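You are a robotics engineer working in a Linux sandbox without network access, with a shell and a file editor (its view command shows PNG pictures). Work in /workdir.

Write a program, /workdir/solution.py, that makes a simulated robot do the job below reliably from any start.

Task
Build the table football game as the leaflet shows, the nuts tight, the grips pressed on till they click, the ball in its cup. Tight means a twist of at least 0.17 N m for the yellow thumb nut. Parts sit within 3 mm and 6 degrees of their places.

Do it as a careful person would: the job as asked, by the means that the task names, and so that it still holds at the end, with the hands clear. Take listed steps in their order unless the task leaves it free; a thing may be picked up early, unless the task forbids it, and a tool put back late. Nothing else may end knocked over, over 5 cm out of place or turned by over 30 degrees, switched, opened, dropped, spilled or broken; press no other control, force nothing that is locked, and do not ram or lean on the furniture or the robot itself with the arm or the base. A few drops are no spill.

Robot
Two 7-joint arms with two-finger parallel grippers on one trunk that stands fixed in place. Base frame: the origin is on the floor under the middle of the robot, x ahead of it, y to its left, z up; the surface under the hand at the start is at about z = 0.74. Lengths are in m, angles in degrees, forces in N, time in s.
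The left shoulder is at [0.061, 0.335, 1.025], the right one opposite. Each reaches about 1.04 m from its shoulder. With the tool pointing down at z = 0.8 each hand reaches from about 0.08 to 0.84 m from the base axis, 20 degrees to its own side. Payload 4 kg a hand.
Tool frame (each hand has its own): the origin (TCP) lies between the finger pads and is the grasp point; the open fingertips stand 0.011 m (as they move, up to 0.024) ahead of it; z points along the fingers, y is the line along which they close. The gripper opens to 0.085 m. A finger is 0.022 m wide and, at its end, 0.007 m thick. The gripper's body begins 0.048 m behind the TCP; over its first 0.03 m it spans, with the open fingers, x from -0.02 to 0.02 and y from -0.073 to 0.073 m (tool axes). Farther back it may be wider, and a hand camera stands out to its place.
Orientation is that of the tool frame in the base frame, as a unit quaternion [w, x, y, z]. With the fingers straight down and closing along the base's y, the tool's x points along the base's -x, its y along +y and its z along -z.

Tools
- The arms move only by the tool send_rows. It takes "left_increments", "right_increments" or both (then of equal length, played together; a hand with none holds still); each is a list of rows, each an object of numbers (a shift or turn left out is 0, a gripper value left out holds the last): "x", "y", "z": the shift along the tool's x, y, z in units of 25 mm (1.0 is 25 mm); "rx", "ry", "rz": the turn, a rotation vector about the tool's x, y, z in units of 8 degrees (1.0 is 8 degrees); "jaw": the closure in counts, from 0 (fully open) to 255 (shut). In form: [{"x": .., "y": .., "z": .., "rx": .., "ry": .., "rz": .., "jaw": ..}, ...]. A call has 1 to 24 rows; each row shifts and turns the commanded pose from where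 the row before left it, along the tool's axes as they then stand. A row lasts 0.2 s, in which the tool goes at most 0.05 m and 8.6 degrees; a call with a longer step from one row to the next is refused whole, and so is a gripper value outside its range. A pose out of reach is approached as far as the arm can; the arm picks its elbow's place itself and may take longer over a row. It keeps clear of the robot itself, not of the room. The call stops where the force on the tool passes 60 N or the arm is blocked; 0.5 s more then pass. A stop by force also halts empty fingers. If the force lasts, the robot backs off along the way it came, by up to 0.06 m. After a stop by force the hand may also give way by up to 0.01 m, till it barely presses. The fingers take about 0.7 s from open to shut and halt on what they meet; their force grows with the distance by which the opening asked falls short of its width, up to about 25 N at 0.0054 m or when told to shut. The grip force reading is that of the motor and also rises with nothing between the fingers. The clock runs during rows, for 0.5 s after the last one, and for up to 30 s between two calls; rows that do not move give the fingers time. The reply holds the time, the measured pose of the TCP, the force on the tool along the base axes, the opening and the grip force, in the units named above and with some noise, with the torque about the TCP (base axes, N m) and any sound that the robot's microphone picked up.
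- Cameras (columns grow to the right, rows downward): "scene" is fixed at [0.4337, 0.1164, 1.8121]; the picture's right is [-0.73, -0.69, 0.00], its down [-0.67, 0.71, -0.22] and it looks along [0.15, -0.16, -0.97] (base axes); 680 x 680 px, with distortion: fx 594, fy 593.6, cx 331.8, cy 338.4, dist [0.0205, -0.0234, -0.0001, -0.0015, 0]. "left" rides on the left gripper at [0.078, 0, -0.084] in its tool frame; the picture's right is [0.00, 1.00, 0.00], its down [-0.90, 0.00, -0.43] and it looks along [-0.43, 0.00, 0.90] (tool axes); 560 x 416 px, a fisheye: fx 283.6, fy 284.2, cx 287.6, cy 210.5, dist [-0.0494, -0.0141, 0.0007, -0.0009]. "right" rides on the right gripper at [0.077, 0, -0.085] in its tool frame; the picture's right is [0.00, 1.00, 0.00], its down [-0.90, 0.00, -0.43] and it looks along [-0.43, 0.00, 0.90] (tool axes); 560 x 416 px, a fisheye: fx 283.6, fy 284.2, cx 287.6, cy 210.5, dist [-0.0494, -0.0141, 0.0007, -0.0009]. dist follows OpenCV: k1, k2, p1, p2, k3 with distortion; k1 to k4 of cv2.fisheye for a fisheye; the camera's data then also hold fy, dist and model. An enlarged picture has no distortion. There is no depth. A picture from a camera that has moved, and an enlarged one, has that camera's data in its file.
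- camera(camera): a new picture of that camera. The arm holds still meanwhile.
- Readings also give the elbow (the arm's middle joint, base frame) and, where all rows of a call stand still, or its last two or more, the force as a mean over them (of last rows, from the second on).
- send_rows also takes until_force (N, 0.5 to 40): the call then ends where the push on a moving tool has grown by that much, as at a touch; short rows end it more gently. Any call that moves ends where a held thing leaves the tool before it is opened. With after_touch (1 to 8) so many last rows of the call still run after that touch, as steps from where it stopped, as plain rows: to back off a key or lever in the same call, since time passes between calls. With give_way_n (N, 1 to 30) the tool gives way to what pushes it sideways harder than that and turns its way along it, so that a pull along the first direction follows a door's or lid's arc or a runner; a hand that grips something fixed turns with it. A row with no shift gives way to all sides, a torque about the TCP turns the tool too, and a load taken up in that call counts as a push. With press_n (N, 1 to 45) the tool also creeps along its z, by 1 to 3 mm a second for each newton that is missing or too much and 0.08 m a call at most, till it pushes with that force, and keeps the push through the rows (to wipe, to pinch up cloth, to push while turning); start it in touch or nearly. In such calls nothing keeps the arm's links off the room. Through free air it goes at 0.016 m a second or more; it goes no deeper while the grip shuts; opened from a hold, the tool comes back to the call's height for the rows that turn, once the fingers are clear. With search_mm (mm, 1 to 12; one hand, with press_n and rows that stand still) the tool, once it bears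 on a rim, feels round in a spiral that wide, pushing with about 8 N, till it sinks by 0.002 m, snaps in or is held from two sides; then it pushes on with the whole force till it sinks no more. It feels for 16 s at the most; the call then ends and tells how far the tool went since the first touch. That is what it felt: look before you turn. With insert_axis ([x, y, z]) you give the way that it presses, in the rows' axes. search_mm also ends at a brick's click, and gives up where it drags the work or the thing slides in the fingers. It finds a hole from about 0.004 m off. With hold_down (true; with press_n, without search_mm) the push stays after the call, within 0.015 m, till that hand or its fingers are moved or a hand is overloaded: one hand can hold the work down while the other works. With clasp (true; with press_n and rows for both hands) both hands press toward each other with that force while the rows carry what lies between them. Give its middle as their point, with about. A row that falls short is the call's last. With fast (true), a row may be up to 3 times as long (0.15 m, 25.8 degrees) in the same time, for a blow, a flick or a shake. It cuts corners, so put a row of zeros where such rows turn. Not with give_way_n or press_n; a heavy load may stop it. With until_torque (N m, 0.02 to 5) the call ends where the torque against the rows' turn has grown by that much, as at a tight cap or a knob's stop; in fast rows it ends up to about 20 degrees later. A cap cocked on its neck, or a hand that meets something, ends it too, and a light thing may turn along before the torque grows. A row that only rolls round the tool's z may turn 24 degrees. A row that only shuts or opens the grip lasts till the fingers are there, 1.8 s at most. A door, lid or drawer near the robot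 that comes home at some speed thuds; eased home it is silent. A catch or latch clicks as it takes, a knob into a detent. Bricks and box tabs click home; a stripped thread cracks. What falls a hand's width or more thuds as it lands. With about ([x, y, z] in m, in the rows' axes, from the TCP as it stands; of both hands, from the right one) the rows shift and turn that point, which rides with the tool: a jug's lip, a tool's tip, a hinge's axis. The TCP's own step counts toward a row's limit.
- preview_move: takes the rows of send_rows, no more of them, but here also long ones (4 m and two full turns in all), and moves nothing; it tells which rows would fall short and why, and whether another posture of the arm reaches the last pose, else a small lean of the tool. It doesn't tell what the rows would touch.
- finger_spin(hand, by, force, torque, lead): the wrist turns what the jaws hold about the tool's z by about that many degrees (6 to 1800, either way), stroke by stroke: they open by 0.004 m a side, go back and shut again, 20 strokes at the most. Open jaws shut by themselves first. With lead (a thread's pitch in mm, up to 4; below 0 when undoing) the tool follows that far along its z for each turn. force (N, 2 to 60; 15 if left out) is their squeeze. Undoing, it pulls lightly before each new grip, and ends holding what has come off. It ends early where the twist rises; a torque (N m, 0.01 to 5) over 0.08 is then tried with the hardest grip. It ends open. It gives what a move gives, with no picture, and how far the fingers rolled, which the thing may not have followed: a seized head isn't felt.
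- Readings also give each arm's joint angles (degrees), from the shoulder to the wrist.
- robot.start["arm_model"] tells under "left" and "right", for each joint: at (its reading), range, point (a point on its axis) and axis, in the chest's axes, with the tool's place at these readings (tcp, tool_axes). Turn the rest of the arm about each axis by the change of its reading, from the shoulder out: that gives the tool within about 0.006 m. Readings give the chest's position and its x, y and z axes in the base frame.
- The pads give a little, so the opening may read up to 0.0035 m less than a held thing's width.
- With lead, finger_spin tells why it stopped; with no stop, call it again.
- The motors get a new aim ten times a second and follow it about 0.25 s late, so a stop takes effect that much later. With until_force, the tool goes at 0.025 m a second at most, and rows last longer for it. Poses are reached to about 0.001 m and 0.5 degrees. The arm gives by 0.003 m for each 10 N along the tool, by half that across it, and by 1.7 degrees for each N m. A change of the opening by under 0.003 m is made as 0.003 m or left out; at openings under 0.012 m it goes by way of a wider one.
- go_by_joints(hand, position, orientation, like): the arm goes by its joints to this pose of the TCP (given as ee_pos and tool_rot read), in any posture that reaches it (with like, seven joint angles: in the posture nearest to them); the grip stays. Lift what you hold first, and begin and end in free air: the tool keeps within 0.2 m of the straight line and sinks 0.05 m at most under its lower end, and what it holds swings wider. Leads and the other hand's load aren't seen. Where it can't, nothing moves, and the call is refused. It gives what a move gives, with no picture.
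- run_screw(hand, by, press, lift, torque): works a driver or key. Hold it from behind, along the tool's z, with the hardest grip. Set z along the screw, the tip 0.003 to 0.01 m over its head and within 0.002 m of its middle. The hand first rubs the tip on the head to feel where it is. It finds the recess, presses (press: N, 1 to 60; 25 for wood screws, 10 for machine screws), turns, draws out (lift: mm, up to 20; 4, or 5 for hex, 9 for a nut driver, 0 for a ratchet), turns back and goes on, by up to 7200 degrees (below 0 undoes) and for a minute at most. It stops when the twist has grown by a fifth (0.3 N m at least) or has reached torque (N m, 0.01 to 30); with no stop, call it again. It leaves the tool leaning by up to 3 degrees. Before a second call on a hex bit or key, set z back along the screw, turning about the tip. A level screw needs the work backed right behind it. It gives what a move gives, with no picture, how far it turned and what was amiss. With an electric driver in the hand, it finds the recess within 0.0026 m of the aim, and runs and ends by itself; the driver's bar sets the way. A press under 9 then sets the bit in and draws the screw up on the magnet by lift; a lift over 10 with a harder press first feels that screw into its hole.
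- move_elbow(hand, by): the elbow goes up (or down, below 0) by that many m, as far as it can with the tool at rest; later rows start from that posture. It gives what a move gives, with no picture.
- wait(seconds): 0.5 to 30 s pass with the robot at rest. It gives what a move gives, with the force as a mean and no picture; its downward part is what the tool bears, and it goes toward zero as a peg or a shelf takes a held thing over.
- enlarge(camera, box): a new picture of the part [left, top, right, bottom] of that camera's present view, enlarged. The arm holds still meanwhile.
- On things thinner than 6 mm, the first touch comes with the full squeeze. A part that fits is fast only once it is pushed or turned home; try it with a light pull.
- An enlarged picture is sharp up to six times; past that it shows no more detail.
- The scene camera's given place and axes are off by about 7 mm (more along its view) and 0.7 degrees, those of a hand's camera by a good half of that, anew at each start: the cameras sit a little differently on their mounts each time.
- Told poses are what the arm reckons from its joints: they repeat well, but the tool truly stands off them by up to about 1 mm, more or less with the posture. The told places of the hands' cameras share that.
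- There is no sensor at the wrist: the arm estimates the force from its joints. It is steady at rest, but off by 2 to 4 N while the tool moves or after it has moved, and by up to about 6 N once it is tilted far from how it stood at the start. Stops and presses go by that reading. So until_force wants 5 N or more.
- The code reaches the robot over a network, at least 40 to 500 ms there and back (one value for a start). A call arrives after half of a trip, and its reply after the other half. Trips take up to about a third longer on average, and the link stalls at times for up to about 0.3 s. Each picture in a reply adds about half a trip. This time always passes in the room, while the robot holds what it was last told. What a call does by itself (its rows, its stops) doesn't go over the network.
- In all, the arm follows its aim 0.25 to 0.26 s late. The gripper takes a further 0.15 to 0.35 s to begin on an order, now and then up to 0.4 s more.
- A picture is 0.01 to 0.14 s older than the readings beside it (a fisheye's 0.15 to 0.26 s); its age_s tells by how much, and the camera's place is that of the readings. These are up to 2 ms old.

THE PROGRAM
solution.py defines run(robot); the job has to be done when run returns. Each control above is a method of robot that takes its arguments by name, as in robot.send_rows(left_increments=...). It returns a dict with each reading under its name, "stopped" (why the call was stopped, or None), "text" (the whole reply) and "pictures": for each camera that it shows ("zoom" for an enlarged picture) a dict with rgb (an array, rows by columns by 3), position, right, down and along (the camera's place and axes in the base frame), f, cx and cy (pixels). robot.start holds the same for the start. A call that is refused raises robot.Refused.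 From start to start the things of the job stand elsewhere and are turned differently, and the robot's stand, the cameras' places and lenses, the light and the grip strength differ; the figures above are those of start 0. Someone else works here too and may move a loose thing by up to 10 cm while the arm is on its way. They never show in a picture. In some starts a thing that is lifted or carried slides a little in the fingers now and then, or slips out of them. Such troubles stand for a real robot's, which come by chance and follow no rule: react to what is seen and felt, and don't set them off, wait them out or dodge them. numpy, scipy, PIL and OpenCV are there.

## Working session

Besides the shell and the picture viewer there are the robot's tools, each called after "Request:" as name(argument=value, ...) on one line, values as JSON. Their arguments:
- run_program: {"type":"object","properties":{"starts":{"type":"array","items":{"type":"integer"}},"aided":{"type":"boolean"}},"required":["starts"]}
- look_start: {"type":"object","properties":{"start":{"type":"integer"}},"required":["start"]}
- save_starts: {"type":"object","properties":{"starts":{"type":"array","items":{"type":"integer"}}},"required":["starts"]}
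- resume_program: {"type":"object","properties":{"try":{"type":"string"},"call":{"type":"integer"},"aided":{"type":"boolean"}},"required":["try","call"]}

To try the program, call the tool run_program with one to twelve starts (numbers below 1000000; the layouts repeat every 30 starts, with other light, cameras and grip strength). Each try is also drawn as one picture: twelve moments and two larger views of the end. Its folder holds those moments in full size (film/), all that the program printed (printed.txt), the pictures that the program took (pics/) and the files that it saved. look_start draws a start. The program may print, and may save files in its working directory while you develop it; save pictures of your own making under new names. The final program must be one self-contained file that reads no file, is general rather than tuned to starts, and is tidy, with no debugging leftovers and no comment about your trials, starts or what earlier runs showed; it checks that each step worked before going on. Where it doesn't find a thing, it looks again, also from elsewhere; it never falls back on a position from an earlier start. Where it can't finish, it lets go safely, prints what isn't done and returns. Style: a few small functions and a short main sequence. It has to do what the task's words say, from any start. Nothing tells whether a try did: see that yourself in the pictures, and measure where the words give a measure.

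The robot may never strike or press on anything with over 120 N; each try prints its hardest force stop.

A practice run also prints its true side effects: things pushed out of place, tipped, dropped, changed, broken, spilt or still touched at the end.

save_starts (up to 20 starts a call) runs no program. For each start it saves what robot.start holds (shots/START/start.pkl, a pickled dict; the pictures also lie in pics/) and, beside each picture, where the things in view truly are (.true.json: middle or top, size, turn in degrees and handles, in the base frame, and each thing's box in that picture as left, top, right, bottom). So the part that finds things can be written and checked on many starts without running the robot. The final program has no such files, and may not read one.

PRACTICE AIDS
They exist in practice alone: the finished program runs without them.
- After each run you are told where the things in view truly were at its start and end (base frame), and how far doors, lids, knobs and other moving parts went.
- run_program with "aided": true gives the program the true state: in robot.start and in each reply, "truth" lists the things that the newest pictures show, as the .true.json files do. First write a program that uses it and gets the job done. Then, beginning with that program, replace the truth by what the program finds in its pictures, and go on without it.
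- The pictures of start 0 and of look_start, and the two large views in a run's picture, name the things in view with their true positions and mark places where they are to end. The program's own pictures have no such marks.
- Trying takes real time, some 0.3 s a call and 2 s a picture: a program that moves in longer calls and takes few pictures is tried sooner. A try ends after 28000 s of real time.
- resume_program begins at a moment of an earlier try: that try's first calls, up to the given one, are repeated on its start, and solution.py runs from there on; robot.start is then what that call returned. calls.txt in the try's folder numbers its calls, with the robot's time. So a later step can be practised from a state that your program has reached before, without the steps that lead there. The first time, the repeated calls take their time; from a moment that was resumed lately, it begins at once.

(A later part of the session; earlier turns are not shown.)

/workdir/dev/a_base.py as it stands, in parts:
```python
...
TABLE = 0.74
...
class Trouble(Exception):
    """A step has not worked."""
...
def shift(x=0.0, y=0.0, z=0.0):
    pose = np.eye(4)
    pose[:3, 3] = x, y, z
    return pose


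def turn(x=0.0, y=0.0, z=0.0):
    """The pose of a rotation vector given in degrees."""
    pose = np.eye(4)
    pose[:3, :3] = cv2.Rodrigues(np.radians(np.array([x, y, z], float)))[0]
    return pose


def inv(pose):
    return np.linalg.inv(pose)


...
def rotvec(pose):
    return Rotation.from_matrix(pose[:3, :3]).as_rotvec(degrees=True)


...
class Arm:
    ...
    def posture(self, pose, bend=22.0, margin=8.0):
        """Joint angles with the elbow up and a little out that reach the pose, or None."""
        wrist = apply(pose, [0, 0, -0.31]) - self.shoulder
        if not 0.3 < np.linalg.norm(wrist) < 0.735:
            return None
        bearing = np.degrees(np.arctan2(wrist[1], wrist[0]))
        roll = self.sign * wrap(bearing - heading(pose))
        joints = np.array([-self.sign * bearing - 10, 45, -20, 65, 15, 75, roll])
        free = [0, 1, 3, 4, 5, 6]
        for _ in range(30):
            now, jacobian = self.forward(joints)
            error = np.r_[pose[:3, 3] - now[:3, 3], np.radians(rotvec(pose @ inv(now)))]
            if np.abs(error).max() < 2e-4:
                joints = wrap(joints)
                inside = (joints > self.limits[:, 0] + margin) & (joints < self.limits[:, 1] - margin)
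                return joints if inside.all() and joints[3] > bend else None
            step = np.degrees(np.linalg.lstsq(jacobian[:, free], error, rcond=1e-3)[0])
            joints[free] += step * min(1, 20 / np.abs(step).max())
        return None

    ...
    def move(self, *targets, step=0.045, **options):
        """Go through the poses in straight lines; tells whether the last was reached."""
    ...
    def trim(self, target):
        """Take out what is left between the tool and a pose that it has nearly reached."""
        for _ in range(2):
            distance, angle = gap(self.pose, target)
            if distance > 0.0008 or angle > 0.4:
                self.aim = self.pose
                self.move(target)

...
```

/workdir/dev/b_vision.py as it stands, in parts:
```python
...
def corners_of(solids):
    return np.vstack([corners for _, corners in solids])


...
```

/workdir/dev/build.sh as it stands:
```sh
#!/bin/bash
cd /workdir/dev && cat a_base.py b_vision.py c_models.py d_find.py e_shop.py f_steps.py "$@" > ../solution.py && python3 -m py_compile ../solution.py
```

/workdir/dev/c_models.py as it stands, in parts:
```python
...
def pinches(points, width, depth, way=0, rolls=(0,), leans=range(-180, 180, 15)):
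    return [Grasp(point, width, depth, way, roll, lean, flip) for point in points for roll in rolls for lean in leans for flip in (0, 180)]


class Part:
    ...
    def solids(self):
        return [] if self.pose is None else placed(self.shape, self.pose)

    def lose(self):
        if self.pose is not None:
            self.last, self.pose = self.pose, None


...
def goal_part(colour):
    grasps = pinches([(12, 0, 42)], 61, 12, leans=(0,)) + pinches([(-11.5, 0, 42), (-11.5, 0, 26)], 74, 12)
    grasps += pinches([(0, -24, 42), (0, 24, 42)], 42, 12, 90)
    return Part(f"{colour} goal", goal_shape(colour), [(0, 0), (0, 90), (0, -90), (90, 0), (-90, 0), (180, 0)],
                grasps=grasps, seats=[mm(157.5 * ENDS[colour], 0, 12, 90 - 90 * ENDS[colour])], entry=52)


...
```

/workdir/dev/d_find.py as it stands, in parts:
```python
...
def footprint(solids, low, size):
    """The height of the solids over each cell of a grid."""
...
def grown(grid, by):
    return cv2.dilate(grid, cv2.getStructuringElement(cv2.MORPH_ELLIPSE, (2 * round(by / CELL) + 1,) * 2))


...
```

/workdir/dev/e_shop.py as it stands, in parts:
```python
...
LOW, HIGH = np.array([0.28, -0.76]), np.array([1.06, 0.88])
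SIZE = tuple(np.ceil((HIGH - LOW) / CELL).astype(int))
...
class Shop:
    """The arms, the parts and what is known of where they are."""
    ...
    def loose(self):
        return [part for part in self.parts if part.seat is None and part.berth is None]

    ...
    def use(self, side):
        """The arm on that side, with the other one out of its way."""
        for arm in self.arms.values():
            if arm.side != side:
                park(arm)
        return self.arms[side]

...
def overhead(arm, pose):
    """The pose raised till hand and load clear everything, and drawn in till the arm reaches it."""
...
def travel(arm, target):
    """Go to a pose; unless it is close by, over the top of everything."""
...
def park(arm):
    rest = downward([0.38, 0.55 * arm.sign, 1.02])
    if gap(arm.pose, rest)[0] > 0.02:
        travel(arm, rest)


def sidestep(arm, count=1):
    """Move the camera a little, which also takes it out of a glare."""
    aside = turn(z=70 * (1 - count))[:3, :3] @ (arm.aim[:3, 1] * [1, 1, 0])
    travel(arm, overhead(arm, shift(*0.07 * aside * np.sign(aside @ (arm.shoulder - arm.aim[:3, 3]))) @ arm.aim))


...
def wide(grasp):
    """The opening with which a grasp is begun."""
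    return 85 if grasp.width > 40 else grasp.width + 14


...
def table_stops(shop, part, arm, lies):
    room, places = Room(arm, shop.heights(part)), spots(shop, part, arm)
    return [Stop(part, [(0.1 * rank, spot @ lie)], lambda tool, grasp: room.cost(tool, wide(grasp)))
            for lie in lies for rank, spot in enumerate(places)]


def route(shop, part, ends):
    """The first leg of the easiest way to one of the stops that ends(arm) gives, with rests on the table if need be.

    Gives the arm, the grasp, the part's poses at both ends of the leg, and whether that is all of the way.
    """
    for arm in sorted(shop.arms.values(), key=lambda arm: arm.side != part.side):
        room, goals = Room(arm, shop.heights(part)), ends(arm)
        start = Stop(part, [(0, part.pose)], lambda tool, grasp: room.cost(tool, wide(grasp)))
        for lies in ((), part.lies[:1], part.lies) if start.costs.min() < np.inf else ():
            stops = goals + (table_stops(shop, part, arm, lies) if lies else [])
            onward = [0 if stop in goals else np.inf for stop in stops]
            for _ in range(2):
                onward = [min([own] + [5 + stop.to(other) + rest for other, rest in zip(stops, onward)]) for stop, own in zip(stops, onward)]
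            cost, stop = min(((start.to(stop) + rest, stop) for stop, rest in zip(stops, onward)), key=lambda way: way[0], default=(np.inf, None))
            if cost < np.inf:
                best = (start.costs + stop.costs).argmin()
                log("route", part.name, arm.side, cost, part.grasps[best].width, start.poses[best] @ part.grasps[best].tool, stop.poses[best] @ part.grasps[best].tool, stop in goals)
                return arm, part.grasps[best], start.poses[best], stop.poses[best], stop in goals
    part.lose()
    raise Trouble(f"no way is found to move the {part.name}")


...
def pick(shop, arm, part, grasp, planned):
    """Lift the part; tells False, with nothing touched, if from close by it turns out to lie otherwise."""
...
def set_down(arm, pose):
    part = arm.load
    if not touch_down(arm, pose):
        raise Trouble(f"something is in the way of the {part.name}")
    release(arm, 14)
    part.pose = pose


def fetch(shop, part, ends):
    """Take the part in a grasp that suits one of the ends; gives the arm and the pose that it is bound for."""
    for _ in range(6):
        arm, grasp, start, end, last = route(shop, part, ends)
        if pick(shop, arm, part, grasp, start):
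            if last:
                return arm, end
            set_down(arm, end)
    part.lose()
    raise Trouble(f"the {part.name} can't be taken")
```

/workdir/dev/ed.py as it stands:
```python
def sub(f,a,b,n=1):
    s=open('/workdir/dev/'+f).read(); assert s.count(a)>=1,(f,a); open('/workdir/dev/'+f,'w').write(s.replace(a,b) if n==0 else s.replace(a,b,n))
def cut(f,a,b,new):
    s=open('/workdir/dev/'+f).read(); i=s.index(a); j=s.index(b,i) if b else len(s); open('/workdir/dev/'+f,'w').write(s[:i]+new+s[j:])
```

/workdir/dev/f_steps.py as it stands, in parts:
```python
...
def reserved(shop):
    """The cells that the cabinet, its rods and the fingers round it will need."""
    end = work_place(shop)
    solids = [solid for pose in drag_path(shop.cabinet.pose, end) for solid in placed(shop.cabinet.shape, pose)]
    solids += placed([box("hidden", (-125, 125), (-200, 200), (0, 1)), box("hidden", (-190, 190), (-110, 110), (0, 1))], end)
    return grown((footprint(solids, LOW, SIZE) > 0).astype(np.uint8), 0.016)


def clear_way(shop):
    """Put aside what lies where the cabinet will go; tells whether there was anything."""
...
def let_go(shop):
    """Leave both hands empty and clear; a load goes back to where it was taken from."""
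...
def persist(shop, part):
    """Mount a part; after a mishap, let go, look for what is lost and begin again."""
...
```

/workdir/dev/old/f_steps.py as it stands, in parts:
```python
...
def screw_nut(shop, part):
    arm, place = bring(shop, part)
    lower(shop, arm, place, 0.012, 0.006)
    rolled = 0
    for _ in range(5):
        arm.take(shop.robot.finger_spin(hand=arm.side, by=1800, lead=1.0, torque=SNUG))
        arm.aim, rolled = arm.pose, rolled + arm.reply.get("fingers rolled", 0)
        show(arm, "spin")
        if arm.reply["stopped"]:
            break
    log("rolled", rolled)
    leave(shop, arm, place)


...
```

```bash
cd /workdir/dev; cat f_steps.py dbg.py x4.py sim2.py
```

```text
# ---------------------------------------------------------------- making room

def work_place(shop):
    """Where both hands reach all of the cabinet from straight above."""
    edge = LOW[0] + CELL * shop.top[:, cells([0.5, -0.06])[1]].argmax()
    yaw = heading(shop.cabinet.pose)
    return shift(max(0.51, edge + 0.078), -0.058, TABLE) @ turn(z=yaw + wrap(90 - yaw, 180))


def drag_path(start, end):
    """Poses of the cabinet on its way; it turns only once it has left its neighbours."""
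    spin = wrap(heading(end) - heading(start))
    return [shift(*start[:3, 3] * (1 - part) + end[:3, 3] * part) @ turn(z=heading(start) + spin * max(0, part - 0.15) / 0.85)
            for part in np.linspace(0, 1, 14)]


def reserved(shop):
    """The cells that the cabinet, its rods and the fingers round it will need."""
    end = work_place(shop)
    solids = [solid for pose in drag_path(shop.cabinet.pose, end) for solid in placed(shop.cabinet.shape, pose)]
    solids += placed([box("hidden", (-125, 125), (-200, 200), (0, 1)), box("hidden", (-190, 190), (-110, 110), (0, 1))], end)
    return grown((footprint(solids, LOW, SIZE) > 0).astype(np.uint8), 0.016)


def clear_way(shop):
    """Put aside what lies where the cabinet will go; tells whether there was anything."""
    keep_out = reserved(shop)
    parts = [part for part in shop.loose() if part.pose is not None and corners_of(part.solids())[:, 2].min() < TABLE + 0.005
             and (keep_out * footprint(part.solids(), LOW, SIZE)).any()]
    for part in sorted(parts, key=lambda part: -corners_of(part.shape)[:, 2].max()):
        set_down(*fetch(shop, part, lambda arm: table_stops(shop, part, arm, part.lies[:1])))
    return bool(parts)


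def overview(shop, arm, yaw):
    """A view of all of the cabinet, with the hand turned about so."""
    poses = [overhead(arm, downward([*shop.cabinet.pose[:2, 3], TABLE + 0.18], part * yaw) @ shift(x=-0.05)) for part in (1, 0.8, 0)]
    travel(arm, next((pose for pose in poses if arm.posture(pose, 10, 4) is not None), poses[-1]))
    return look(arm)


def sight_cabinet(shop, views):
    cabinet, bare = shop.cabinet, cabinet_shape()
    before = cabinet.pose
    for search in (0.012, 0.003):
        around = shop.solids(cabinet) + cabinet.solids()[len(bare):]
        cabinet.pose, share, _ = fit(views, bare, cabinet.pose, FLAT, around, search)
    log("cabinet", share, cabinet.pose, (inv(before) @ cabinet.pose)[:3, 3] * 1000, rotvec(inv(before) @ cabinet.pose)[2])
    if share < 0.45:
        cabinet.lose()
        raise Trouble("the cabinet isn't where it was")


def drag(shop):
    """Pull the cabinet to the work place by the wall that leads the way."""
    cabinet = shop.cabinet
    path = drag_path(cabinet.pose, work_place(shop))
    way = (path[-1] - path[0])[:2, 3] / gap(path[0], path[-1])[0]
    grasps = pinches([(x, y, 52) for x in (-65, 65) for y in (-86, 86)], 12, 14, leans=(0,))
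    grasps += pinches([(x, y, 52) for x in (-146, 146) for y in (-52, 52)], 12, 14, 90, leans=(0,))
    options = []
    for arm in shop.arms.values():
        room = Room(arm, shop.heights(cabinet))
        for grasp in grasps:
            levers = [(pose @ grasp.tool - pose)[:2, 3] for pose in path]
            astray = np.mean([np.linalg.norm(lever / np.linalg.norm(lever) - way) for lever in levers])
            options.append((sum(room.cost(pose @ grasp.tool, 30) for pose in path[::6]) / 3 + 3 * astray, arm, grasp))
    cost, arm, grasp = min(options, key=lambda option: option[0])
    log("drag", cost, arm.side, grasp.tool, path[0], path[-1])
    if cost == np.inf:
        raise Trouble("the cabinet is out of reach")
    shop.use(arm.side).jaws(28)
    travel(arm, cabinet.pose @ grasp.tool @ shift(z=-0.09))
    sight_cabinet(shop, [look(arm)])
    cabinet.lose()
    arm.check(arm.move(cabinet.last @ grasp.tool, until_force=8), "no way down to the cabinet's wall")
    arm.jaws(0)
    if not 0.008 < arm.opening < 0.016:
        raise Trouble("the fingers missed the cabinet's wall")
    arm.move(*[pose @ grasp.tool for pose in path], step=0.008, until_force=30)
    cabinet.last = arm.pose @ inv(grasp.tool)
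    arm.jaws(28)
    arm.move(arm.aim @ shift(z=-0.06))
    cabinet.pose = study(shop, cabinet, cabinet.last)[1]
    need(cabinet)


def make_room(shop):
    """Bring the cabinet to the work place, unless it is there, and fit the cameras to it anew."""
    drags = 0
    for near, square in ((0.02, 8), (0.01, 4), (0.012, 5)):
        distance, angle = gap(shop.cabinet.pose, work_place(shop))
        if distance < near and angle < square:
            break
        for _ in range(3):
            if clear_way(shop):
                review(shop)
                need(shop.cabinet)
        drag(shop)
        drags += 1
    for side in shop.arms if drags else ():
        calibrate(shop, shop.use(side), [], shop.cabinet.pose[:3, 3] + 0.17 * UP)


# ---------------------------------------------------------------- mounting

def free_seats(shop, part):
    taken = [other.seat for other in shop.parts if other.seat is not None and other.kind == part.kind]
    return [seat for seat in part.seats if not any(np.allclose(seat, other) for other in taken)]


def seating(shop, part, arm):
    """The stop at the part's free seats; a rod that lies on its side may go in askew, to be righted there."""
    bare = footprint(placed(cabinet_shape(), shop.cabinet.pose) + shop.rack.solids(), LOW, SIZE)
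    room = Room(arm, bare, care=0.15, back=max(0.06, part.entry + 0.025))
    steepest = {"nut": 1, "rod": 35}.get(part.kind, 22)
    slants = [(0, np.eye(4))] + [(10, turn(x=roll)) for roll in (-60, 60) if part.kind == "rod"]
    poses = [(effort, shop.cabinet.pose @ seat @ slanted) for seat in free_seats(shop, part) for effort, slanted in slants]

    def rate(tool, grasp):
        inward = (shop.cabinet.pose - tool)[:2, 3]
        cost = room.cost(tool, grasp.width + 4, steepest) + 0.3 * (1 - tool[:2, 0] @ inward / (np.linalg.norm(inward) + 0.03))
        if part.kind == "grip" and cost < np.inf:
            outward = -np.sign(inward @ shop.cabinet.pose[:2, 1]) * shop.cabinet.pose[:3, 1]
            cost += room.cost(shift(*0.045 * outward) @ tool, grasp.width + 4)
        return cost + (grasp.width == 42)
    return [Stop(part, poses, rate)]


def bring(shop, part):
    """Take the part; gives the arm and the pose in the cabinet that it is bound for."""
    arm, pose = fetch(shop, part, lambda arm: seating(shop, part, arm))
    return arm, inv(shop.cabinet.pose) @ pose


def aim_at(shop, arm, place, height):
    """Look at the cabinet from above and from over a place in it, and at the load."""
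    hover = shift(z=height) @ shop.cabinet.pose @ place @ inv(arm.held)
    above = overview(shop, arm, heading(hover))
    travel(arm, hover)
    sight_cabinet(shop, [above, look(arm)])
    inspect_hold(arm)
    travel(arm, shift(z=height) @ shop.cabinet.pose @ place @ inv(arm.held))


def feel_in(arm, home, way, slack):
    """Push the load along a way till the tool is home; where it bears too soon, try again a little to each side."""
    across = np.cross(way, home[:3, 1])
    for count in range(10):
        aside = turn(*way * 137.5 * count)[:3, :3] @ across * 0.0007 * np.sqrt(count) / np.linalg.norm(across)
        if count:
            arm.move(shift(*aside - (short + 0.003) * way) @ home)
        arm.move(shift(*aside + 0.003 * way) @ home, step=0.002, until_force=8 if count else 6)
        short = (home - arm.pose)[:3, 3] @ way
        log("feel", count, 1000 * short, 1000 * (arm.pose[:3, 3] - home[:3, 3]), arm.force)
        if short < slack:
            return True
    return False


def search_in(arm, home, slack):
    """Let the hand itself feel round for the way down."""
    arm.send([{}] * 4, press_n=10, search_mm=3, insert_axis=(-arm.pose[2, :3]).tolist())
    arm.aim = arm.pose
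    show(arm, "search")
    return arm.pose[2, 3] - home[2, 3] < slack


def lower(shop, arm, place, proud=0.0):
    """Set the load down into a place, or so far proud of it."""
    part, slack = arm.load, {"goal": 0.04, "ball": 0.007}.get(arm.load.kind, 0.002)
    aim_at(shop, arm, place, part.entry + 0.025)
    above, home = (shift(z=height) @ shop.cabinet.pose @ place @ inv(arm.held) for height in (part.entry + 0.004, proud))
    arm.check(arm.move(above, until_force=7), f"no way down with the {part.name}")
    arm.trim(above)
    if not (feel_in(arm, home, -UP, slack) or search_in(arm, home, slack)):
        shop.cabinet.lose()
        raise Trouble(f"the {part.name} doesn't go in")


def take_seat(shop, part, pose):
    """Count the part as mounted if this pose is at one of its seats; a rod may swing a little there."""
    twists = [turn(x=roll) for roll in (-10, -5, 0, 5, 10)] if part.kind == "rod" else part.twists
    for seat in free_seats(shop, part):
        misses = [gap(shop.cabinet.pose @ seat @ twist, pose) for twist in twists]
        if any(distance < 0.003 and (angle < 5 or part.kind == "ball") for distance, angle in misses):
            part.seat, part.pose = seat, None
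            shop.cabinet.shape = shop.cabinet.shape + placed(part.shape, seat)
            return True
    return False


def leave(shop, arm, place):
    """Let go of the load and see that it sits in its seat."""
    part = arm.load
    release(arm)
    close, *views = look(arm, placed(part.shape, part.last)), look(arm), overview(shop, arm, heading(arm.aim))
    for view in views:
        view.blind += masked(placed(part.shape, part.last))
    sight_cabinet(shop, views)
    pose, around = shop.cabinet.pose @ place, shop.solids()
    if part.kind == "ball":
        quality = tint(close.rgb[close.draw(placed(part.shape, pose) + around) == COLOURS.index("white")], "white").mean() - 0.3
    else:
        pose = fit([close], part.shape, pose, [3, 3, 0.3, 5 if part.kind == "rod" else 0.5, 0.5, 2], around, 0.004)[0]
        quality = close.agreement(placed(part.shape, pose), around)
    log("seated", part.name, quality, (inv(shop.cabinet.pose @ place) @ pose)[:3, 3] * 1000, rotvec(inv(shop.cabinet.pose @ place) @ pose))
    if quality < 0.3 or not take_seat(shop, part, pose):
        raise Trouble(f"the {part.name} isn't seen to sit right")


def fasten(shop, arm, place):
    """Let go of a load that has been felt or heard to be fast in its place."""
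    part = arm.load
    take_seat(shop, part, shop.cabinet.pose @ place)
    release(arm)


def mount(shop, part):
    if not take_seat(shop, part, part.pose):
        arm, place = bring(shop, part)
        lower(shop, arm, place)
        leave(shop, arm, place)


def spin(arm, by, **options):
    """Turn the load till it is tight or off, or has gone round by about so much; gives how far it went."""
    rolled = 0
    while abs(rolled) < abs(by):
        arm.take(arm.robot.finger_spin(hand=arm.side, by=np.sign(by) * 1800, lead=np.sign(by) * PITCH, **options))
        arm.aim, rolled = arm.pose, rolled + max(abs(arm.reply["fingers rolled"]), 30)
        show(arm, "spin")
        if arm.reply["stopped"]:
            break
    return rolled


PITCH, SNUG = 1.0, 0.3


def screw_nut(shop, part):
    arm, place = bring(shop, part)
    lower(shop, arm, place, 0.006)
    rolled = spin(arm, 3000, torque=SNUG)
    tight = "torque asked" in (arm.reply["stopped"] or "")
    log("rolled", rolled, tight)
    if tight and rolled > 1800:
        return fasten(shop, arm, place)
    spin(arm, -rolled - 720)
    arm.jaws(0)
    raise Trouble("the thumb nut doesn't run down its stud")


def back_rod(shop, arm, rod):
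    """Set the hand's shut fingers behind the rod's plain end; gives the poses on its way back."""
    room, home = Room(arm, shop.heights(shop.cabinet)), shop.cabinet.pose @ rod.seat
    stops = [grasp.tool for grasp in pinches([(-123, 0, 0)], 0, 10, rolls=(-35, -25, 25, 35), leans=(0,))]
    stop = min((stop for stop in stops if (home @ stop)[1, 2] * arm.sign < 0), key=lambda stop: room.cost(home @ mm(x=-20) @ stop, 0))
    behind = home @ mm(x=-20) @ stop
    log("back", room.cost(behind, 0), behind)
    arm.jaws(0)
    travel(arm, shift(z=0.05) @ behind)
    arm.check(arm.move(behind, home @ stop, until_force=8), f"no way to the end of the {rod.name}")
    arm.trim(home @ stop)
    show(arm, "rod backed")
    return behind, shift(z=0.05) @ behind


def squeeze(arm, other, axis):
    """Push both hands toward each other, a little at a time, until the grip clicks."""
    aims = arm.aim, other.aim
    for hand, way in [(arm, -0.003), (other, 0.003)] * 8:
        if clicked(arm, other):
            break
        hand.push(way * axis)
        log("squeeze", hand.side, hand.pose, hand.force)
        if hand.reply["stopped"] or abs(hand.force @ axis) > 32:
            break
    for part in (0.3, 0.5, 1):
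        for hand, aim in zip((arm, other), aims):
            hand.push(part * (aim[:3, 3] - hand.aim[:3, 3]))


def clicked(*arms):
    return any(sound in arm.sounds for arm in arms for sound in ("snap", "click"))


def press_grip(shop, part):
    arm, place = bring(shop, part)
    other = next(hand for hand in shop.arms.values() if hand is not arm)
    rod = min((rod for rod in shop.parts if rod.kind == "rod"), key=lambda rod: abs(rod.seat[0, 3] - place[0, 3]))
    aim_at(shop, arm, place @ mm(x=45), 0.04)
    clear, near, home = (shop.cabinet.pose @ place @ mm(x=out) @ inv(arm.held) for out in (45, 27, 0))
    arm.check(arm.move(clear, near, until_force=8), f"no way to the tip of the {rod.name}")
    arm.trim(near)
    away, axis = back_rod(shop, other, rod), (shop.cabinet.pose @ place)[:3, 0]
    arm.sounds = other.sounds = ""
    if feel_in(arm, shift(*0.004 * axis) @ home, -axis, 0.005):
        squeeze(arm, other, axis)
    if not clicked(arm, other):
        arm.move(near, clear, step=0.004, until_force=15)
        other.move(*away)
        shop.cabinet.lose()
        raise Trouble(f"the {part.name} doesn't click")
    arm.trim(home)
    fasten(shop, arm, place)
    other.move(*away)


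# ---------------------------------------------------------------- the job

def let_go(shop):
    """Leave both hands empty and clear; a load goes back to where it was taken from."""
    for arm in shop.arms.values():
        if arm.load is None:
            arm.jaws(1000 * arm.opening + 10)
        if arm.aim[2, 3] < CLEAR + 0.03 and not arm.move(shift(z=0.06) @ arm.aim, until_force=12) and arm.load:
            release(arm)
    for arm in shop.arms.values():
        if arm.load is not None:
            touch_down(shop.use(arm.side), arm.source)
            release(arm)


def prepare(shop, part):
    """Have the cabinet at the work place, and count the part out of the rack if it is in it."""
    need(shop.cabinet)
    make_room(shop)
    if part.berth is not None:
        need(shop.rack)
        part.pose, part.berth = shop.rack.pose @ part.berth, None
        shop.stock()
    need(part)


def persist(shop, part):
    """Mount a part; after a mishap, let go, look for what is lost and begin again."""
    job = {"nut": screw_nut, "grip": press_grip}.get(part.kind, mount)
    for attempt in range(8):
        try:
            if attempt:
                let_go(shop)
            if shop.top is None:
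                survey(shop)
                save(shop, "survey")
            elif attempt:
                review(shop)
            if part.seat is None:
                prepare(shop, part)
                job(shop, part)
            return True
        except (Trouble, shop.robot.Refused) as trouble:
            print(f"{part.name}: {trouble}")
            log("TROUBLE", trouble)
            strict(trouble)
            shop.retries += 1
    return False


import pickle, time, os
_LOG = open('log.txt', 'w')
_T = {'robot': None, 'n': 0, 't': 0}
def _fmt(v):
    if isinstance(v, np.ndarray) and v.shape == (4, 4):
        s = np.linalg.norm(slant(v))
        return '[%.1f %.1f %.1f y%.1f%s]' % (*(v[:3, 3] * 1000), heading(v), ' s%.1f' % s if s > 0.05 else '')
    if isinstance(v, (float, np.floating)): return '%.4g' % v
    if isinstance(v, np.ndarray): return str(np.round(v, 2))
    if isinstance(v, tuple): return '(' + ','.join(map(_fmt, v)) + ')'
    return str(v)
def log(*a):
    print('#%d t%.0f' % (_T['n'], _T['t']), *map(_fmt, a), file=_LOG, flush=True)
def show(a, tag='', cond=True):
    if not cond: return
    r = a.reply
    extra = [l[:400] for l in r['text'].split('\n') if not l.startswith(('left_', 'right_', 'time_s', 'chest', 'left joints', 'right joints', 'stopped'))]
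    log(tag, a.side[0], a.pose, 'off', ((a.pose[:3, 3] - a.aim[:3, 3]) * 1000).round(1), 'F', a.force, 'T', r[a.side + '_torque'], 'o', a.opening, r[a.side + '_grasp_force'], 'J', a.joints.round().astype(int), r['stopped'] and r['stopped'][:200], *extra)
class Spy:
    def __init__(self, robot, first=0):
        self.r = robot; self.start = robot.start; self.Refused = robot.Refused; _T['n'] = first
        if not first: _T['start'] = dict(robot.start, pictures={k: dict(v, rgb=None) for k, v in robot.start['pictures'].items()})
    def __getattr__(self, name):
        f = getattr(self.r, name)
        def call(**k):
            _T['n'] += 1
            r = f(**k)
            _T['t'] = r.get('time_s', _T['t'])
            if name == 'finger_spin' and not _T.get('keys'): _T['keys'] = 1; log('KEYS', [k for k in r if not k.startswith(('left', 'right'))])
            if 'truth' in r: _T['truth'] = r['truth']
            t = r.get('text', '')
            if r.get('stopped') and 'as was asked' not in r['stopped'] and 'torque asked' not in r['stopped'] and 'it sank' not in r['stopped']: log('STOPPED', r['stopped'][:250])
            for l in t.split('\n'):
                if l.lower().startswith(('sound', 'heard', 'microphone')): log('SOUND', l[:150])
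            return r
        return call
_look = look
def look(arm, at=None, margin=25):
    v = _look(arm, at, margin)
    os.makedirs('v', exist_ok=True)
    q = View.__new__(View); q.__dict__ = dict(v.__dict__); q.rgb = (np.clip(v.rgb / 1.6, 0, 1) * 255).astype('u1')
    pickle.dump(dict(q.__dict__, tool=arm.pose, side=arm.side), open('v/%d.pkl' % _T['n'], 'wb'))
    return v
def save(shop, name):
    ps = [shop.cabinet, shop.rack] + shop.parts
    d = dict(start=_T['start'], n=_T['n'], top=shop.top, backdrop=shop.backdrop.astype('f2'), retries=shop.retries,
             parts=[(p.pose, p.seat, p.last, p.berth) for p in ps],
             arms={s: {k: v for k, v in a.__dict__.items() if k not in ('robot', 'reply', 'load', 'lens')} for s, a in shop.arms.items()})
    pickle.dump(d, open('state_%s.pkl' % name, 'wb')); log('STATE', name)
def restore(robot, path):
    d = pickle.load(open('/workdir/runs/' + path, 'rb'))
    spy = Spy(robot, d['n']); spy.start = _T['start'] = d['start']
    shop = Shop(spy)
    shop.top, shop.backdrop, shop.retries = d['top'], d['backdrop'].astype('f4'), d['retries']
    for p, q in zip([shop.cabinet, shop.rack] + shop.parts, d['parts']):
        p.pose, p.seat, p.last, p.berth = q
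        if p.seat is not None: shop.cabinet.shape = shop.cabinet.shape + placed(p.shape, p.seat)
    shop.stock()
    for s, a in shop.arms.items(): a.__dict__.update(d['arms'][s])
    return shop
_fit = fit
def fit(views, solids, guess, freedom, around=(), search=0.006, mount_freedom=None):
    out = _fit(views, solids, guess, freedom, around, search, mount_freedom)
    if len(views) == 1 or _T.get('all'):
        v = views[-1]; im = np.clip(v.rgb * 190, 0, 255).astype('u1')[:, :, ::-1].copy()
        P, n, c = v.outline(placed(solids, out[0]), around)
        if len(P):
            m, f = v.edges(P, n, c, 3)
            for u, mm_, ff in zip(v.project(P), m, f):
                cv2.circle(im, tuple(np.round(u * 8).astype(int)), 5, (255, 255, 0) if ff and abs(mm_) < 1.5 else (255, 0, 255), -1, shift=3)
        os.makedirs('f', exist_ok=True); k = 0
        while os.path.exists('f/%d_%d.jpg' % (_T['n'], k)): k += 1
        cv2.imwrite('f/%d_%d.jpg' % (_T['n'], k), im, [1, 92])
    return out
np.set_printoptions(suppress=True, precision=2, linewidth=200)
def strict(t):
    _T['troubles'] = _T.get('troubles', 0) + 1
    if _T['troubles'] > MAXT: raise SystemExit(0)
MAXT = 6
def true_hold(arm):
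    tr = _T.get('truth')
    if not tr: return ''
    tr = tr['things'] if isinstance(tr, dict) else tr
    p = arm.pose @ arm.held
    pts = np.vstack([c for _, c in placed(arm.load.shape, p)]); mid = (pts.min(0) + pts.max(0)) / 2
    c = [t for t in tr if arm.load.kind in t['name'] and 'centre' in t]
    if not c: return 'no truth'
    t = min(c, key=lambda t: np.linalg.norm(np.array(t['centre']) - mid))
    return 'TRUE %s %s' % (_fmt(1000 * (np.array(t['centre']) - mid) @ arm.pose[:3, :3]), {k: v for k, v in t.items() if k not in ('name', 'centre', 'box', 'size', 'handles', 'foot_top_z')})
MAXT=5
def run(robot):
    shop=Shop(Spy(robot))
    for i,p in enumerate(shop.parts):
        if not persist(shop,p): return
        save(shop,str(i))
    for a in shop.arms.values(): park(a)
    log('DONE')
# offline planner check for dropped parts: sim2.py layouts...
import sys,collections
A=sys.argv[1:];sys.argv=sys.argv[:1]
exec(open('/workdir/dev/sim.py').read())
for s in map(int,A):
    shop=make(s);rng=np.random.default_rng(s);o=[];ko=reserved(shop)
    for p in sorted(shop.loose(), key=lambda part: -corners_of(part.shape)[:, 2].max()):
        if (ko*footprint(p.solids(),LOW,SIZE)).any(): go(shop,p,lambda arm: table_stops(shop,p,arm,p.lies[:1]))
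    shop.cabinet.pose=work_place(shop)
    for i,p in enumerate(shop.parts):
        if p.berth is not None: p.pose,p.berth=shop.rack.pose@p.berth,None;shop.stock()
        keep=p.pose
        if i in (0,3,6,8,12,16):
          for k,lie in enumerate(p.lies):
            for _ in range(200):
                t=rng.uniform(0,.6);c=keep[:2,3]*(1-t)+shop.cabinet.pose[:2,3]*t+rng.normal(0,.04,2)
                P=shift(*c,TABLE)@turn(z=rng.uniform(0,360))@lie;fp=footprint(placed(p.shape,P),LOW,SIZE)
                if not (grown(shop.heights(p),.002)*fp).any() and shop.top[cells(c)]: break
            else: continue
            p.pose=P;t=time.time()
            d=(cv2.distanceTransform((shop.heights(p)==0).astype('u1'),cv2.DIST_L2,3)[fp>0].min()*2)
            try: r=go(shop,p,lambda arm: seating(shop,p,arm)) or 'LONG'
            except Trouble: r='FAIL@%.2f,%.2f,gap%d'%(*c,d)
            o.append('%s%d:%s'%(p.kind,k,r if r[0] in 'FL' else r.count('>')))
        p.pose=keep;take_seat(shop,p,shop.cabinet.pose@free_seats(shop,p)[0])
    print(s,*o,flush=True)
```

```bash
cd /workdir/runs; grep -H "TROUBLE" 02*/log.txt | cut -c1-170; cat ../dev/sim.py; cat ../dev/ed.py ../dev/w.py
```

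```text
020_start31/log.txt:#511 t1592 TROUBLE the red grip lies the other way round
020_start31/log.txt:#578 t1695 TROUBLE the red grip lies the other way round
020_start33/log.txt:#199 t398 TROUBLE no way down to the red goal
020_start33/log.txt:#262 t518 TROUBLE no way down with the blue goal (stopped in row 1 (right hand): the force on the tool changed by as much as was asked; the commanded 
020_start33/log.txt:#604 t1738 TROUBLE the red grip lies the other way round
020_start36/log.txt:#130 t287 TROUBLE the right hand fell short
020_start36/log.txt:#137 t298 TROUBLE the right hand fell short
020_start36/log.txt:#144 t308 TROUBLE the right hand fell short
020_start36/log.txt:#151 t318 TROUBLE the right hand fell short
020_start36/log.txt:#158 t329 TROUBLE the right hand fell short
020_start38/log.txt:#81 t175 TROUBLE the thumb nut isn't where it was
020_start38/log.txt:#108 t240 TROUBLE the thumb nut isn't where it was
020_start38/log.txt:#201 t414 TROUBLE the red grip lies the other way round
020_start38/log.txt:#222 t448 TROUBLE the red grip lies the other way round
020_start38/log.txt:#601 t1590 TROUBLE the fingers missed the thumb nut
020_start38/log.txt:#655 t1862 TROUBLE the red grip lies the other way round
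020_start38/log.txt:#712 t1951 TROUBLE the red grip lies the other way round
020_start39/log.txt:#101 t235 TROUBLE no way down to the top rail
020_start39/log.txt:#811 t2098 TROUBLE the small ball can't be moved
020_start39/log.txt:#816 t2105 TROUBLE the small ball can't be moved
020_start39/log.txt:#820 t2110 TROUBLE the small ball can't be moved
020_start39/log.txt:#824 t2115 TROUBLE the small ball can't be moved
020_start41/log.txt:#600 t1786 TROUBLE the left hand fell short
020_start46/log.txt:#137 t318 TROUBLE the right hand fell short
020_start46/log.txt:#213 t489 TROUBLE the blue goal isn't where it was
020_start46/log.txt:#240 t559 TROUBLE the blue goal isn't where it was
020_start46/log.txt:#267 t633 TROUBLE the blue goal isn't where it was
020_start46/log.txt:#291 t676 TROUBLE it isn't found
020_start47/log.txt:#629 t1789 TROUBLE the blue grip lies the other way round
020_start48/log.txt:#157 t350 TROUBLE the right hand fell short
020_start48/log.txt:#201 t428 TROUBLE stopped in row 21 (right hand): the held thing left the tool; the commanded pose is now the measured one
020_start48/log.txt:#223 t462 TROUBLE it isn't found
020_start48/log.txt:#247 t521 TROUBLE it isn't found
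020_start48/log.txt:#271 t583 TROUBLE it isn't found
020_start51/log.txt:#86 t189 TROUBLE no way down to the top rail
020_start51/log.txt:#170 t355 TROUBLE the blue grip lies the other way round
020_start51/log.txt:#273 t557 TROUBLE the blue goal isn't where it was
020_start53/log.txt:#181 t376 TROUBLE the fingers missed the blue goal
020_start53/log.txt:#211 t446 TROUBLE the fingers missed the blue goal
020_start53/log.txt:#241 t519 TROUBLE the fingers missed the blue goal
020_start53/log.txt:#426 t818 TROUBLE no way to the top rail (fell short)
020_start53/log.txt:#693 t1912 TROUBLE the blue grip lies the other way round
020_start56/log.txt:#238 t509 TROUBLE it isn't found
020_start56/log.txt:#260 t567 TROUBLE it isn't found
020_start56/log.txt:#286 t626 TROUBLE it isn't found
020_start56/log.txt:#308 t677 TROUBLE it isn't found
020_start56/log.txt:#334 t739 TROUBLE it isn't found
021_start64/log.txt:#409 t866 TROUBLE the blue defence rod isn't seen to sit right
021_start64/log.txt:#456 t986 TROUBLE no way to the top rail (the hand fell short)
021_start64/log.txt:#500 t1068 TROUBLE the fingers missed the top rail
021_start64/log.txt:#822 t2400 TROUBLE the blue grip doesn't click
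021_start64/log.txt:#902 t2582 TROUBLE the blue grip doesn't click
021_start64/log.txt:#982 t2764 TROUBLE the blue grip doesn't click
021_start66/log.txt:#209 t479 TROUBLE the blue goal slipped out of the fingers
021_start66/log.txt:#235 t557 TROUBLE the blue goal has slid in the fingers
021_start66/log.txt:#501 t1236 TROUBLE the thumb nut slipped out of the fingers
021_start66/log.txt:#701 t2146 TROUBLE the red grip doesn't click
021_start66/log.txt:#781 t2317 TROUBLE the red grip doesn't click
021_start66/log.txt:#858 t2484 TROUBLE the red grip doesn't click
021_start69/log.txt:#287 t692 TROUBLE the blue attack rod sits askew
021_start69/log.txt:#324 t805 TROUBLE the blue attack rod sits askew
021_start69/log.txt:#363 t923 TROUBLE the blue attack rod sits askew
021_start69/log.txt:#400 t1036 TROUBLE the blue attack rod sits askew
021_start69/log.txt:#439 t1151 TROUBLE the blue attack rod sits askew
021_start69/log.txt:#476 t1264 TROUBLE the blue attack rod sits askew
021_start76/log.txt:#371 t763 TROUBLE the top rail sits askew
021_start76/log.txt:#389 t807 TROUBLE no way is found to move the top rail
021_start76/log.txt:#404 t837 TROUBLE no way is found to move the top rail
021_start76/log.txt:#417 t867 TROUBLE no way is found to move the top rail
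021_start76/log.txt:#432 t897 TROUBLE no way is found to move the top rail
021_start76/log.txt:#443 t922 TROUBLE no way is found to move the top rail
021_start78/log.txt:#682 t1979 TROUBLE the blue grip doesn't click
021_start78/log.txt:#759 t2146 TROUBLE the blue grip doesn't click
021_start78/log.txt:#840 t2319 TROUBLE the blue grip doesn't click
021_start78/log.txt:#919 t2488 TROUBLE the blue grip doesn't click
021_start78/log.txt:#999 t2660 TROUBLE the blue grip doesn't click
021_start78/log.txt:#1078 t2833 TROUBLE the blue grip doesn't click
021_start80/log.txt:#336 t733 TROUBLE the red defence rod isn't seen to sit right
021_start80/log.txt:#373 t832 TROUBLE the red defence rod sits askew
021_start80/log.txt:#536 t1138 TROUBLE the top rail slipped out of the fingers
021_start80/log.txt:#793 t2318 TROUBLE the red grip doesn't click
021_start80/log.txt:#871 t2486 TROUBLE the red grip doesn't click
021_start80/log.txt:#947 t2651 TROUBLE the red grip doesn't click
023_start64/log.txt:#295 t679 TROUBLE the fingers missed the blue goal
023_start64/log.txt:#503 t1063 TROUBLE the thumb nut slipped out of the fingers
023_start64/log.txt:#509 t1082 TROUBLE the right hand doesn't get there (the hand fell short)
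023_start64/log.txt:#548 t1169 TROUBLE the left hand doesn't get there (the hand fell short)
023_start64/log.txt:#555 t1179 TROUBLE the left hand doesn't get there (the hand fell short)
023_start64/log.txt:#562 t1189 TROUBLE the left hand doesn't get there (the hand fell short)
023_start66/log.txt:#59 t148 TROUBLE the red goal slipped out of the fingers
023_start66/log.txt:#94 t242 TROUBLE the red goal slipped out of the fingers
023_start66/log.txt:#208 t504 TROUBLE no way is found to move the red goal
023_start66/log.txt:#221 t538 TROUBLE no way is found to move the red goal
023_start66/log.txt:#233 t570 TROUBLE no way is found to move the red goal
023_start66/log.txt:#244 t603 TROUBLE no way is found to move the red goal
023_start69/log.txt:#214 t551 TROUBLE the fingers missed the blue goal
023_start76/log.txt:#760 t2160 TROUBLE the small ball isn't seen to sit right
023_start76/log.txt:#804 t2248 TROUBLE the small ball isn't found
023_start76/log.txt:#837 t2312 TROUBLE the small ball isn't found
023_start76/log.txt:#870 t2370 TROUBLE the small ball isn't found
023_start76/log.txt:#903 t2429 TROUBLE the small ball isn't found
023_start76/log.txt:#936 t2487 TROUBLE the small ball isn't found
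023_start78/log.txt:#324 t651 TROUBLE no way down to the top rail (stopped in row 2 (left hand): the force on the tool changed by as much as was asked)
023_start78/log.txt:#767 t2140 TROUBLE the small ball isn't seen to sit right
023_start78/log.txt:#803 t2207 TROUBLE the small ball isn't found
023_start78/log.txt:#841 t2278 TROUBLE the small ball isn't found
023_start78/log.txt:#876 t2341 TROUBLE the small ball isn't found
023_start78/log.txt:#907 t2395 TROUBLE the small ball isn't found
023_start80/log.txt:#96 t247 TROUBLE the fingers missed the thumb nut
023_start80/log.txt:#803 t2282 TROUBLE the small ball isn't seen to sit right
023_start80/log.txt:#839 t2346 TROUBLE the small ball isn't found
023_start80/log.txt:#877 t2420 TROUBLE the small ball isn't found
023_start80/log.txt:#921 t2512 TROUBLE the small ball isn't found
023_start80/log.txt:#953 t2573 TROUBLE the small ball isn't found
023_start82/log.txt:#172 t390 TROUBLE the red goal isn't where it was
023_start82/log.txt:#193 t436 TROUBLE the fingers missed the red goal
023_start82/log.txt:#263 t576 TROUBLE the blue goal doesn't go in
023_start82/log.txt:#289 t638 TROUBLE no way is found to move the thumb nut
023_start82/log.txt:#344 t779 TROUBLE no way is found to move the blue goal
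023_start82/log.txt:#375 t846 TROUBLE the blue goal isn't found
# offline planner check: sim.py layouts...
import pickle,glob,sys,json,time
for f in 'a_base b_vision c_models d_find e_shop f_steps'.split(): exec(open('/workdir/dev/'+f+'.py').read())
log=show=save=strict=lambda *a:None
class R: pass
def make(s):
    r=R(); r.start=pickle.load(open('/workdir/shots/%d/start.pkl'%s,'rb'));shop=Shop(r)
    T=[]
    for f in glob.glob('/workdir/shots/%d/pics/*.true.json'%s):
        t=json.load(open(f));t=t['things'] if isinstance(t,dict) else t
        T+=[x for x in t if not any(x['name']==y['name'] and np.allclose(x['centre'],y['centre'],atol=.003) for y in T)]
    edge=0.45 if s in(6,12,16) else 0.40
    g=np.moveaxis(np.indices(SIZE),0,-1)*CELL+LOW;shop.top=((g[...,0]>edge)&(np.abs(g[...,1])<.7)).astype('u1')
    for x in T:
        n=x['name'];P=shift(*x['centre'][:2],TABLE)
        if 'cabinet' in n: shop.cabinet.pose=P@turn(z=x['yaw'])@mm(y=15)
        elif 'ball' in n: shop.rack.pose=P@mm(102)
        else:
            p=next((p for p in shop.loose() if p.pose is None and p.name==n.replace('rod grip','grip')),None)
            if p: p.pose=P@turn(z=x['yaw']+{'bar':90,'grip':-90}.get(p.kind,0))@p.lies[0]
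    rng=np.random.default_rng(s)
    if shop.rack.pose is None: shop.rack.pose=shift(.68,.37,TABLE)
    for p in shop.loose():
        while p.pose is None:
            P=shift(rng.uniform(edge+.04,edge+.44),rng.uniform(-.5,-.15),TABLE)@turn(z=rng.uniform(0,360))@p.lies[0]
            if not (grown(shop.heights(),.025)*footprint(placed(p.shape,P),LOW,SIZE)).any(): p.pose=P
    return shop
def go(shop,p,ends):
    out=''
    for _ in range(4):
        arm,g,a,b,last=route(shop,p,ends)
        out+='%s%d/%d%s'%('' if arm.side==p.side else '!',round(steepness(a@g.tool)),round(steepness(b@g.tool)),'w%d'%g.width if p.kind=='goal' else '')+('' if last else '>')
        p.pose=b
        if last: return out
if __name__=='__main__':
  for s in map(int,sys.argv[1:]):
    t=time.time();shop=make(s);o=[]
    try:
        ko=reserved(shop)
        for p in sorted(shop.loose(), key=lambda part: -corners_of(part.shape)[:, 2].max()):
            if (ko*footprint(p.solids(),LOW,SIZE)).any(): o.append('clr:'+p.kind+go(shop,p,lambda arm: table_stops(shop,p,arm,p.lies[:1])))
        shop.cabinet.pose=shift(.009,-.004 if s%2 else .004)@work_place(shop)@turn(z=3 if s%4<2 else -3);o.append('| y%d'%heading(shop.cabinet.pose))
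        for p in shop.parts:
            if p.berth is not None: p.pose,p.berth=shop.rack.pose@p.berth,None;shop.stock()
            o.append(p.kind+go(shop,p,lambda arm: seating(shop,p,arm)))
            assert take_seat(shop,p,p.pose)
            if p.kind=='grip':
                rod=min((r for r in shop.parts if r.kind=='rod'),key=lambda r:abs(r.seat[0,3]-p.seat[0,3]));arm=shop.arms['left']
                room,home=Room(arm,shop.heights(shop.cabinet)),shop.cabinet.pose@rod.seat
                c=min(room.cost(home@mm(x=-20)@g.tool,0) for g in pinches([(-123,0,0)],0,10,rolls=(-35,-25,25,35),leans=(0,)) if (home@g.tool)[1,2]<0);o.append('b%.1f'%c)
    except Trouble as e: o.append('FAIL '+str(e))
    print(s,'%ds'%(time.time()-t),' '.join(x for x in o if not(x.endswith('0/0') and x[-4].isalpha()) and not x.endswith('goal0/0w61') and not x in('b0.8','b0.9')),flush=True)
def sub(f,a,b,n=1):
    s=open('/workdir/dev/'+f).read(); assert s.count(a)>=1,(f,a); open('/workdir/dev/'+f,'w').write(s.replace(a,b) if n==0 else s.replace(a,b,n))
def cut(f,a,b,new):
    s=open('/workdir/dev/'+f).read(); i=s.index(a); j=s.index(b,i) if b else len(s); open('/workdir/dev/'+f,'w').write(s[:i]+new+s[j:])
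# w.py RUN cols size N... : montage of saved views (N) or fit overlays (N_k)
import sys,pickle,cv2,numpy as np
run=sys.argv[1];cols=int(sys.argv[2]);S=int(sys.argv[3]);ims=[]
for n in sys.argv[4:]:
    r=run
    if '/' in n: r,n=n.split('/')
    im=cv2.imread(f'/workdir/runs/{r}/f/{n}.jpg') if '_' in n else np.clip((pickle.load(open(f'/workdir/runs/{r}/v/{n}.pkl','rb'))['rgb'][:,:,::-1]/255*1.3)**0.8*255,0,255).astype('u1')
    im=cv2.resize(im,(S,S),interpolation=cv2.INTER_AREA);cv2.putText(im,n,(4,16),0,0.5,(255,0,255),1);ims.append(im)
while len(ims)%cols: ims.append(ims[0]*0)
cv2.imwrite('/workdir/dev/v.png',np.vstack([np.hstack(ims[i:i+cols]) for i in range(0,len(ims),cols)]))
```

```bash
cd /workdir/dev; cat > /tmp/e.py <<'EOF'
import sys; sys.path.insert(0,'/workdir/dev')
from ed import *
sub('c_models.py','''    grasps = pinches([(12, 0, 42)], 61, 12, leans=(0,)) + pinches([(-11.5, 0, 42), (-11.5, 0, 26)], 74, 12)
    grasps += pinches([(0, -24, 42), (0, 24, 42)], 42, 12, 90)
''','''    grasps = pinches([(12, 0, 42)], 61, 12, leans=(0,)) + pinches([(-11.5, 0, 42), (-11.5, 0, 26)], 74, 12)
    grasps += pinches([(14, 0, 43)], 61, 8, leans=range(15, 91, 15)) + pinches([(14, 0, 9)], 61, 8, leans=range(90, 181, 15))
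    grasps += pinches([(0, -24, 42), (0, 24, 42)], 42, 12, 90)
''')
sub('e_shop.py','return 85 if grasp.width > 40 else grasp.width + 14','return 85 if grasp.width > 60 else grasp.width + 14')
sub('e_shop.py','''            for _ in range(2):
                onward''','''            for _ in range(3):
                onward''')
sub('e_shop.py','''    part.lose()
    raise Trouble(f"no way is found to move the {part.name}")
''','''    return None
''')
sub('e_shop.py','''    Gives the arm, the grasp, the part's poses at both ends of the leg, and whether that is all of the way.
''','''    Gives the arm, the grasp, the part's poses at both ends of the leg and whether that is all of the way, or None.
''')
cut('e_shop.py','def fetch(shop, part, ends):',None,'''def lying_on(shop, area):
    """The loose parts that lie on these cells of the table, the tallest first."""
    parts = [part for part in shop.loose() if part.pose is not None and corners_of(part.solids())[:, 2].min() < TABLE + 0.005
             and (area * footprint(part.solids(), LOW, SIZE)).any()]
    return sorted(parts, key=lambda part: -corners_of(part.solids())[:, 2].max())


def aside(shop, part):
    return lambda arm: table_stops(shop, part, arm, part.lies[:1])


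def unblock(shop, part):
    """Put aside a neighbour that leaves the fingers no room; tells whether there was one."""
    for other in lying_on(shop, grown(footprint(part.solids(), LOW, SIZE), 0.03)):
        if other is not part and route(shop, other, aside(shop, other)):
            set_down(*fetch(shop, other, aside(shop, other)))
            return True
    return False


def fetch(shop, part, ends):
    """Take the part in a grasp that suits one of the ends; gives the arm and the pose that it is bound for."""
    for _ in range(8):
        leg = route(shop, part, ends)
        if leg is None and not unblock(shop, part):
            break
        if leg is not None:
            arm, grasp, start, end, last = leg
            if pick(shop, arm, part, grasp, start):
                if last:
                    return arm, end
                set_down(arm, end)
    part.lose()
    raise Trouble(f"no way is found to move the {part.name}")
''')
cut('f_steps.py','def clear_way(shop):','def overview','''def clear_way(shop):
    """Put aside what lies where the cabinet will go; tells whether there was anything."""
    parts = lying_on(shop, reserved(shop))
    for part in parts:
        set_down(*fetch(shop, part, aside(shop, part)))
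    return bool(parts)


''')
sub('e_shop.py','''    aside = turn(z=70 * (1 - count))[:3, :3] @ (arm.aim[:3, 1] * [1, 1, 0])
    travel(arm, overhead(arm, shift(*0.07 * aside * np.sign(aside @ (arm.shoulder - arm.aim[:3, 3]))) @ arm.aim))''','''    way = turn(z=70 * (1 - count))[:3, :3] @ (arm.aim[:3, 1] * [1, 1, 0])
    travel(arm, overhead(arm, shift(*0.07 * way * np.sign(way @ (arm.shoulder - arm.aim[:3, 3]))) @ arm.aim))''')
sub('f_steps.py','''        aside = turn(*way * 137.5 * count)[:3, :3] @ across * 0.0007 * np.sqrt(count) / np.linalg.norm(across)
        if count:
            arm.move(shift(*aside - (short + 0.003) * way) @ home)
        arm.move(shift(*aside + 0.003 * way) @ home''','''        offset = turn(*way * 137.5 * count)[:3, :3] @ across * 0.0007 * np.sqrt(count) / np.linalg.norm(across)
        if count:
            arm.move(shift(*offset - (short + 0.003) * way) @ home)
        arm.move(shift(*offset + 0.003 * way) @ home''')
sub('f_steps.py','''    across = np.cross(way, home[:3, 1])
''','''    across, short = np.cross(way, home[:3, 1]), 0.0
''')
sub('f_steps.py','''    before = cabinet.pose
''','''    log_before = cabinet.pose
''')
sub('f_steps.py','''(inv(before) @ cabinet.pose)[:3, 3] * 1000, rotvec(inv(before) @ cabinet.pose)[2])''','''(inv(log_before) @ cabinet.pose)[:3, 3] * 1000, rotvec(inv(log_before) @ cabinet.pose)[2])''')
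sub('sim.py','''        arm,g,a,b,last=route(shop,p,ends)
''','''        leg=route(shop,p,ends)
        if leg is None: raise Trouble('no way '+p.name)
        arm,g,a,b,last=leg
''')
sub('sim.py','for _ in range(4):','for _ in range(5):')
EOF
python3 /tmp/e.py
cat > z_run.py <<'EOF'
def run(robot):
    shop = Shop(robot)
    built = all(persist(shop, part) for part in shop.parts)
    for step in (let_go, let_go, shop.use):
        pass
EOF
cat > z_run.py <<'EOF'
def stand_clear(shop):
    for _ in range(3):
        try:
            let_go(shop)
            shop.use("left")
            return park(shop.arms["left"])
        except (Trouble, shop.robot.Refused) as trouble:
            print(f"standing clear: {trouble}")


def run(robot):
    shop = Shop(robot)
    for part in shop.parts:
        if not persist(shop, part):
            break
    stand_clear(shop)
    missing = [part.name for part in shop.parts if part.seat is None]
    print("Not mounted: " + ", ".join(missing) if missing else "The game is built.")
EOF
cat > final.sh <<'EOF'
#!/bin/bash
cd /workdir/dev && cat a_base.py b_vision.py c_models.py d_find.py e_shop.py f_steps.py z_run.py | grep -vE '^\s*(log\(|show\(|save\(|strict\(|log_)' > ../solution.py && python3 -m py_compile ../solution.py && python3 -m pyflakes ../solution.py 2>/dev/null; wc -l ../solution.py
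EOF
chmod +x final.sh; ./final.sh; tail -c 400 f_steps.py | cat -A | tail -5
./build.sh dbg.py x4.py && echo ok
(timeout 2300 python3 sim2.py 0 1 2 3 4 5 6 9 12 13 18 21 > s2.txt 2>&1 &)
```

```text
1514 ../solution.py
            print(f"{part.name}: {trouble}")$
            log("TROUBLE", trouble)$
            strict(trouble)$
            shop.retries += 1$
    return False$
ok
```

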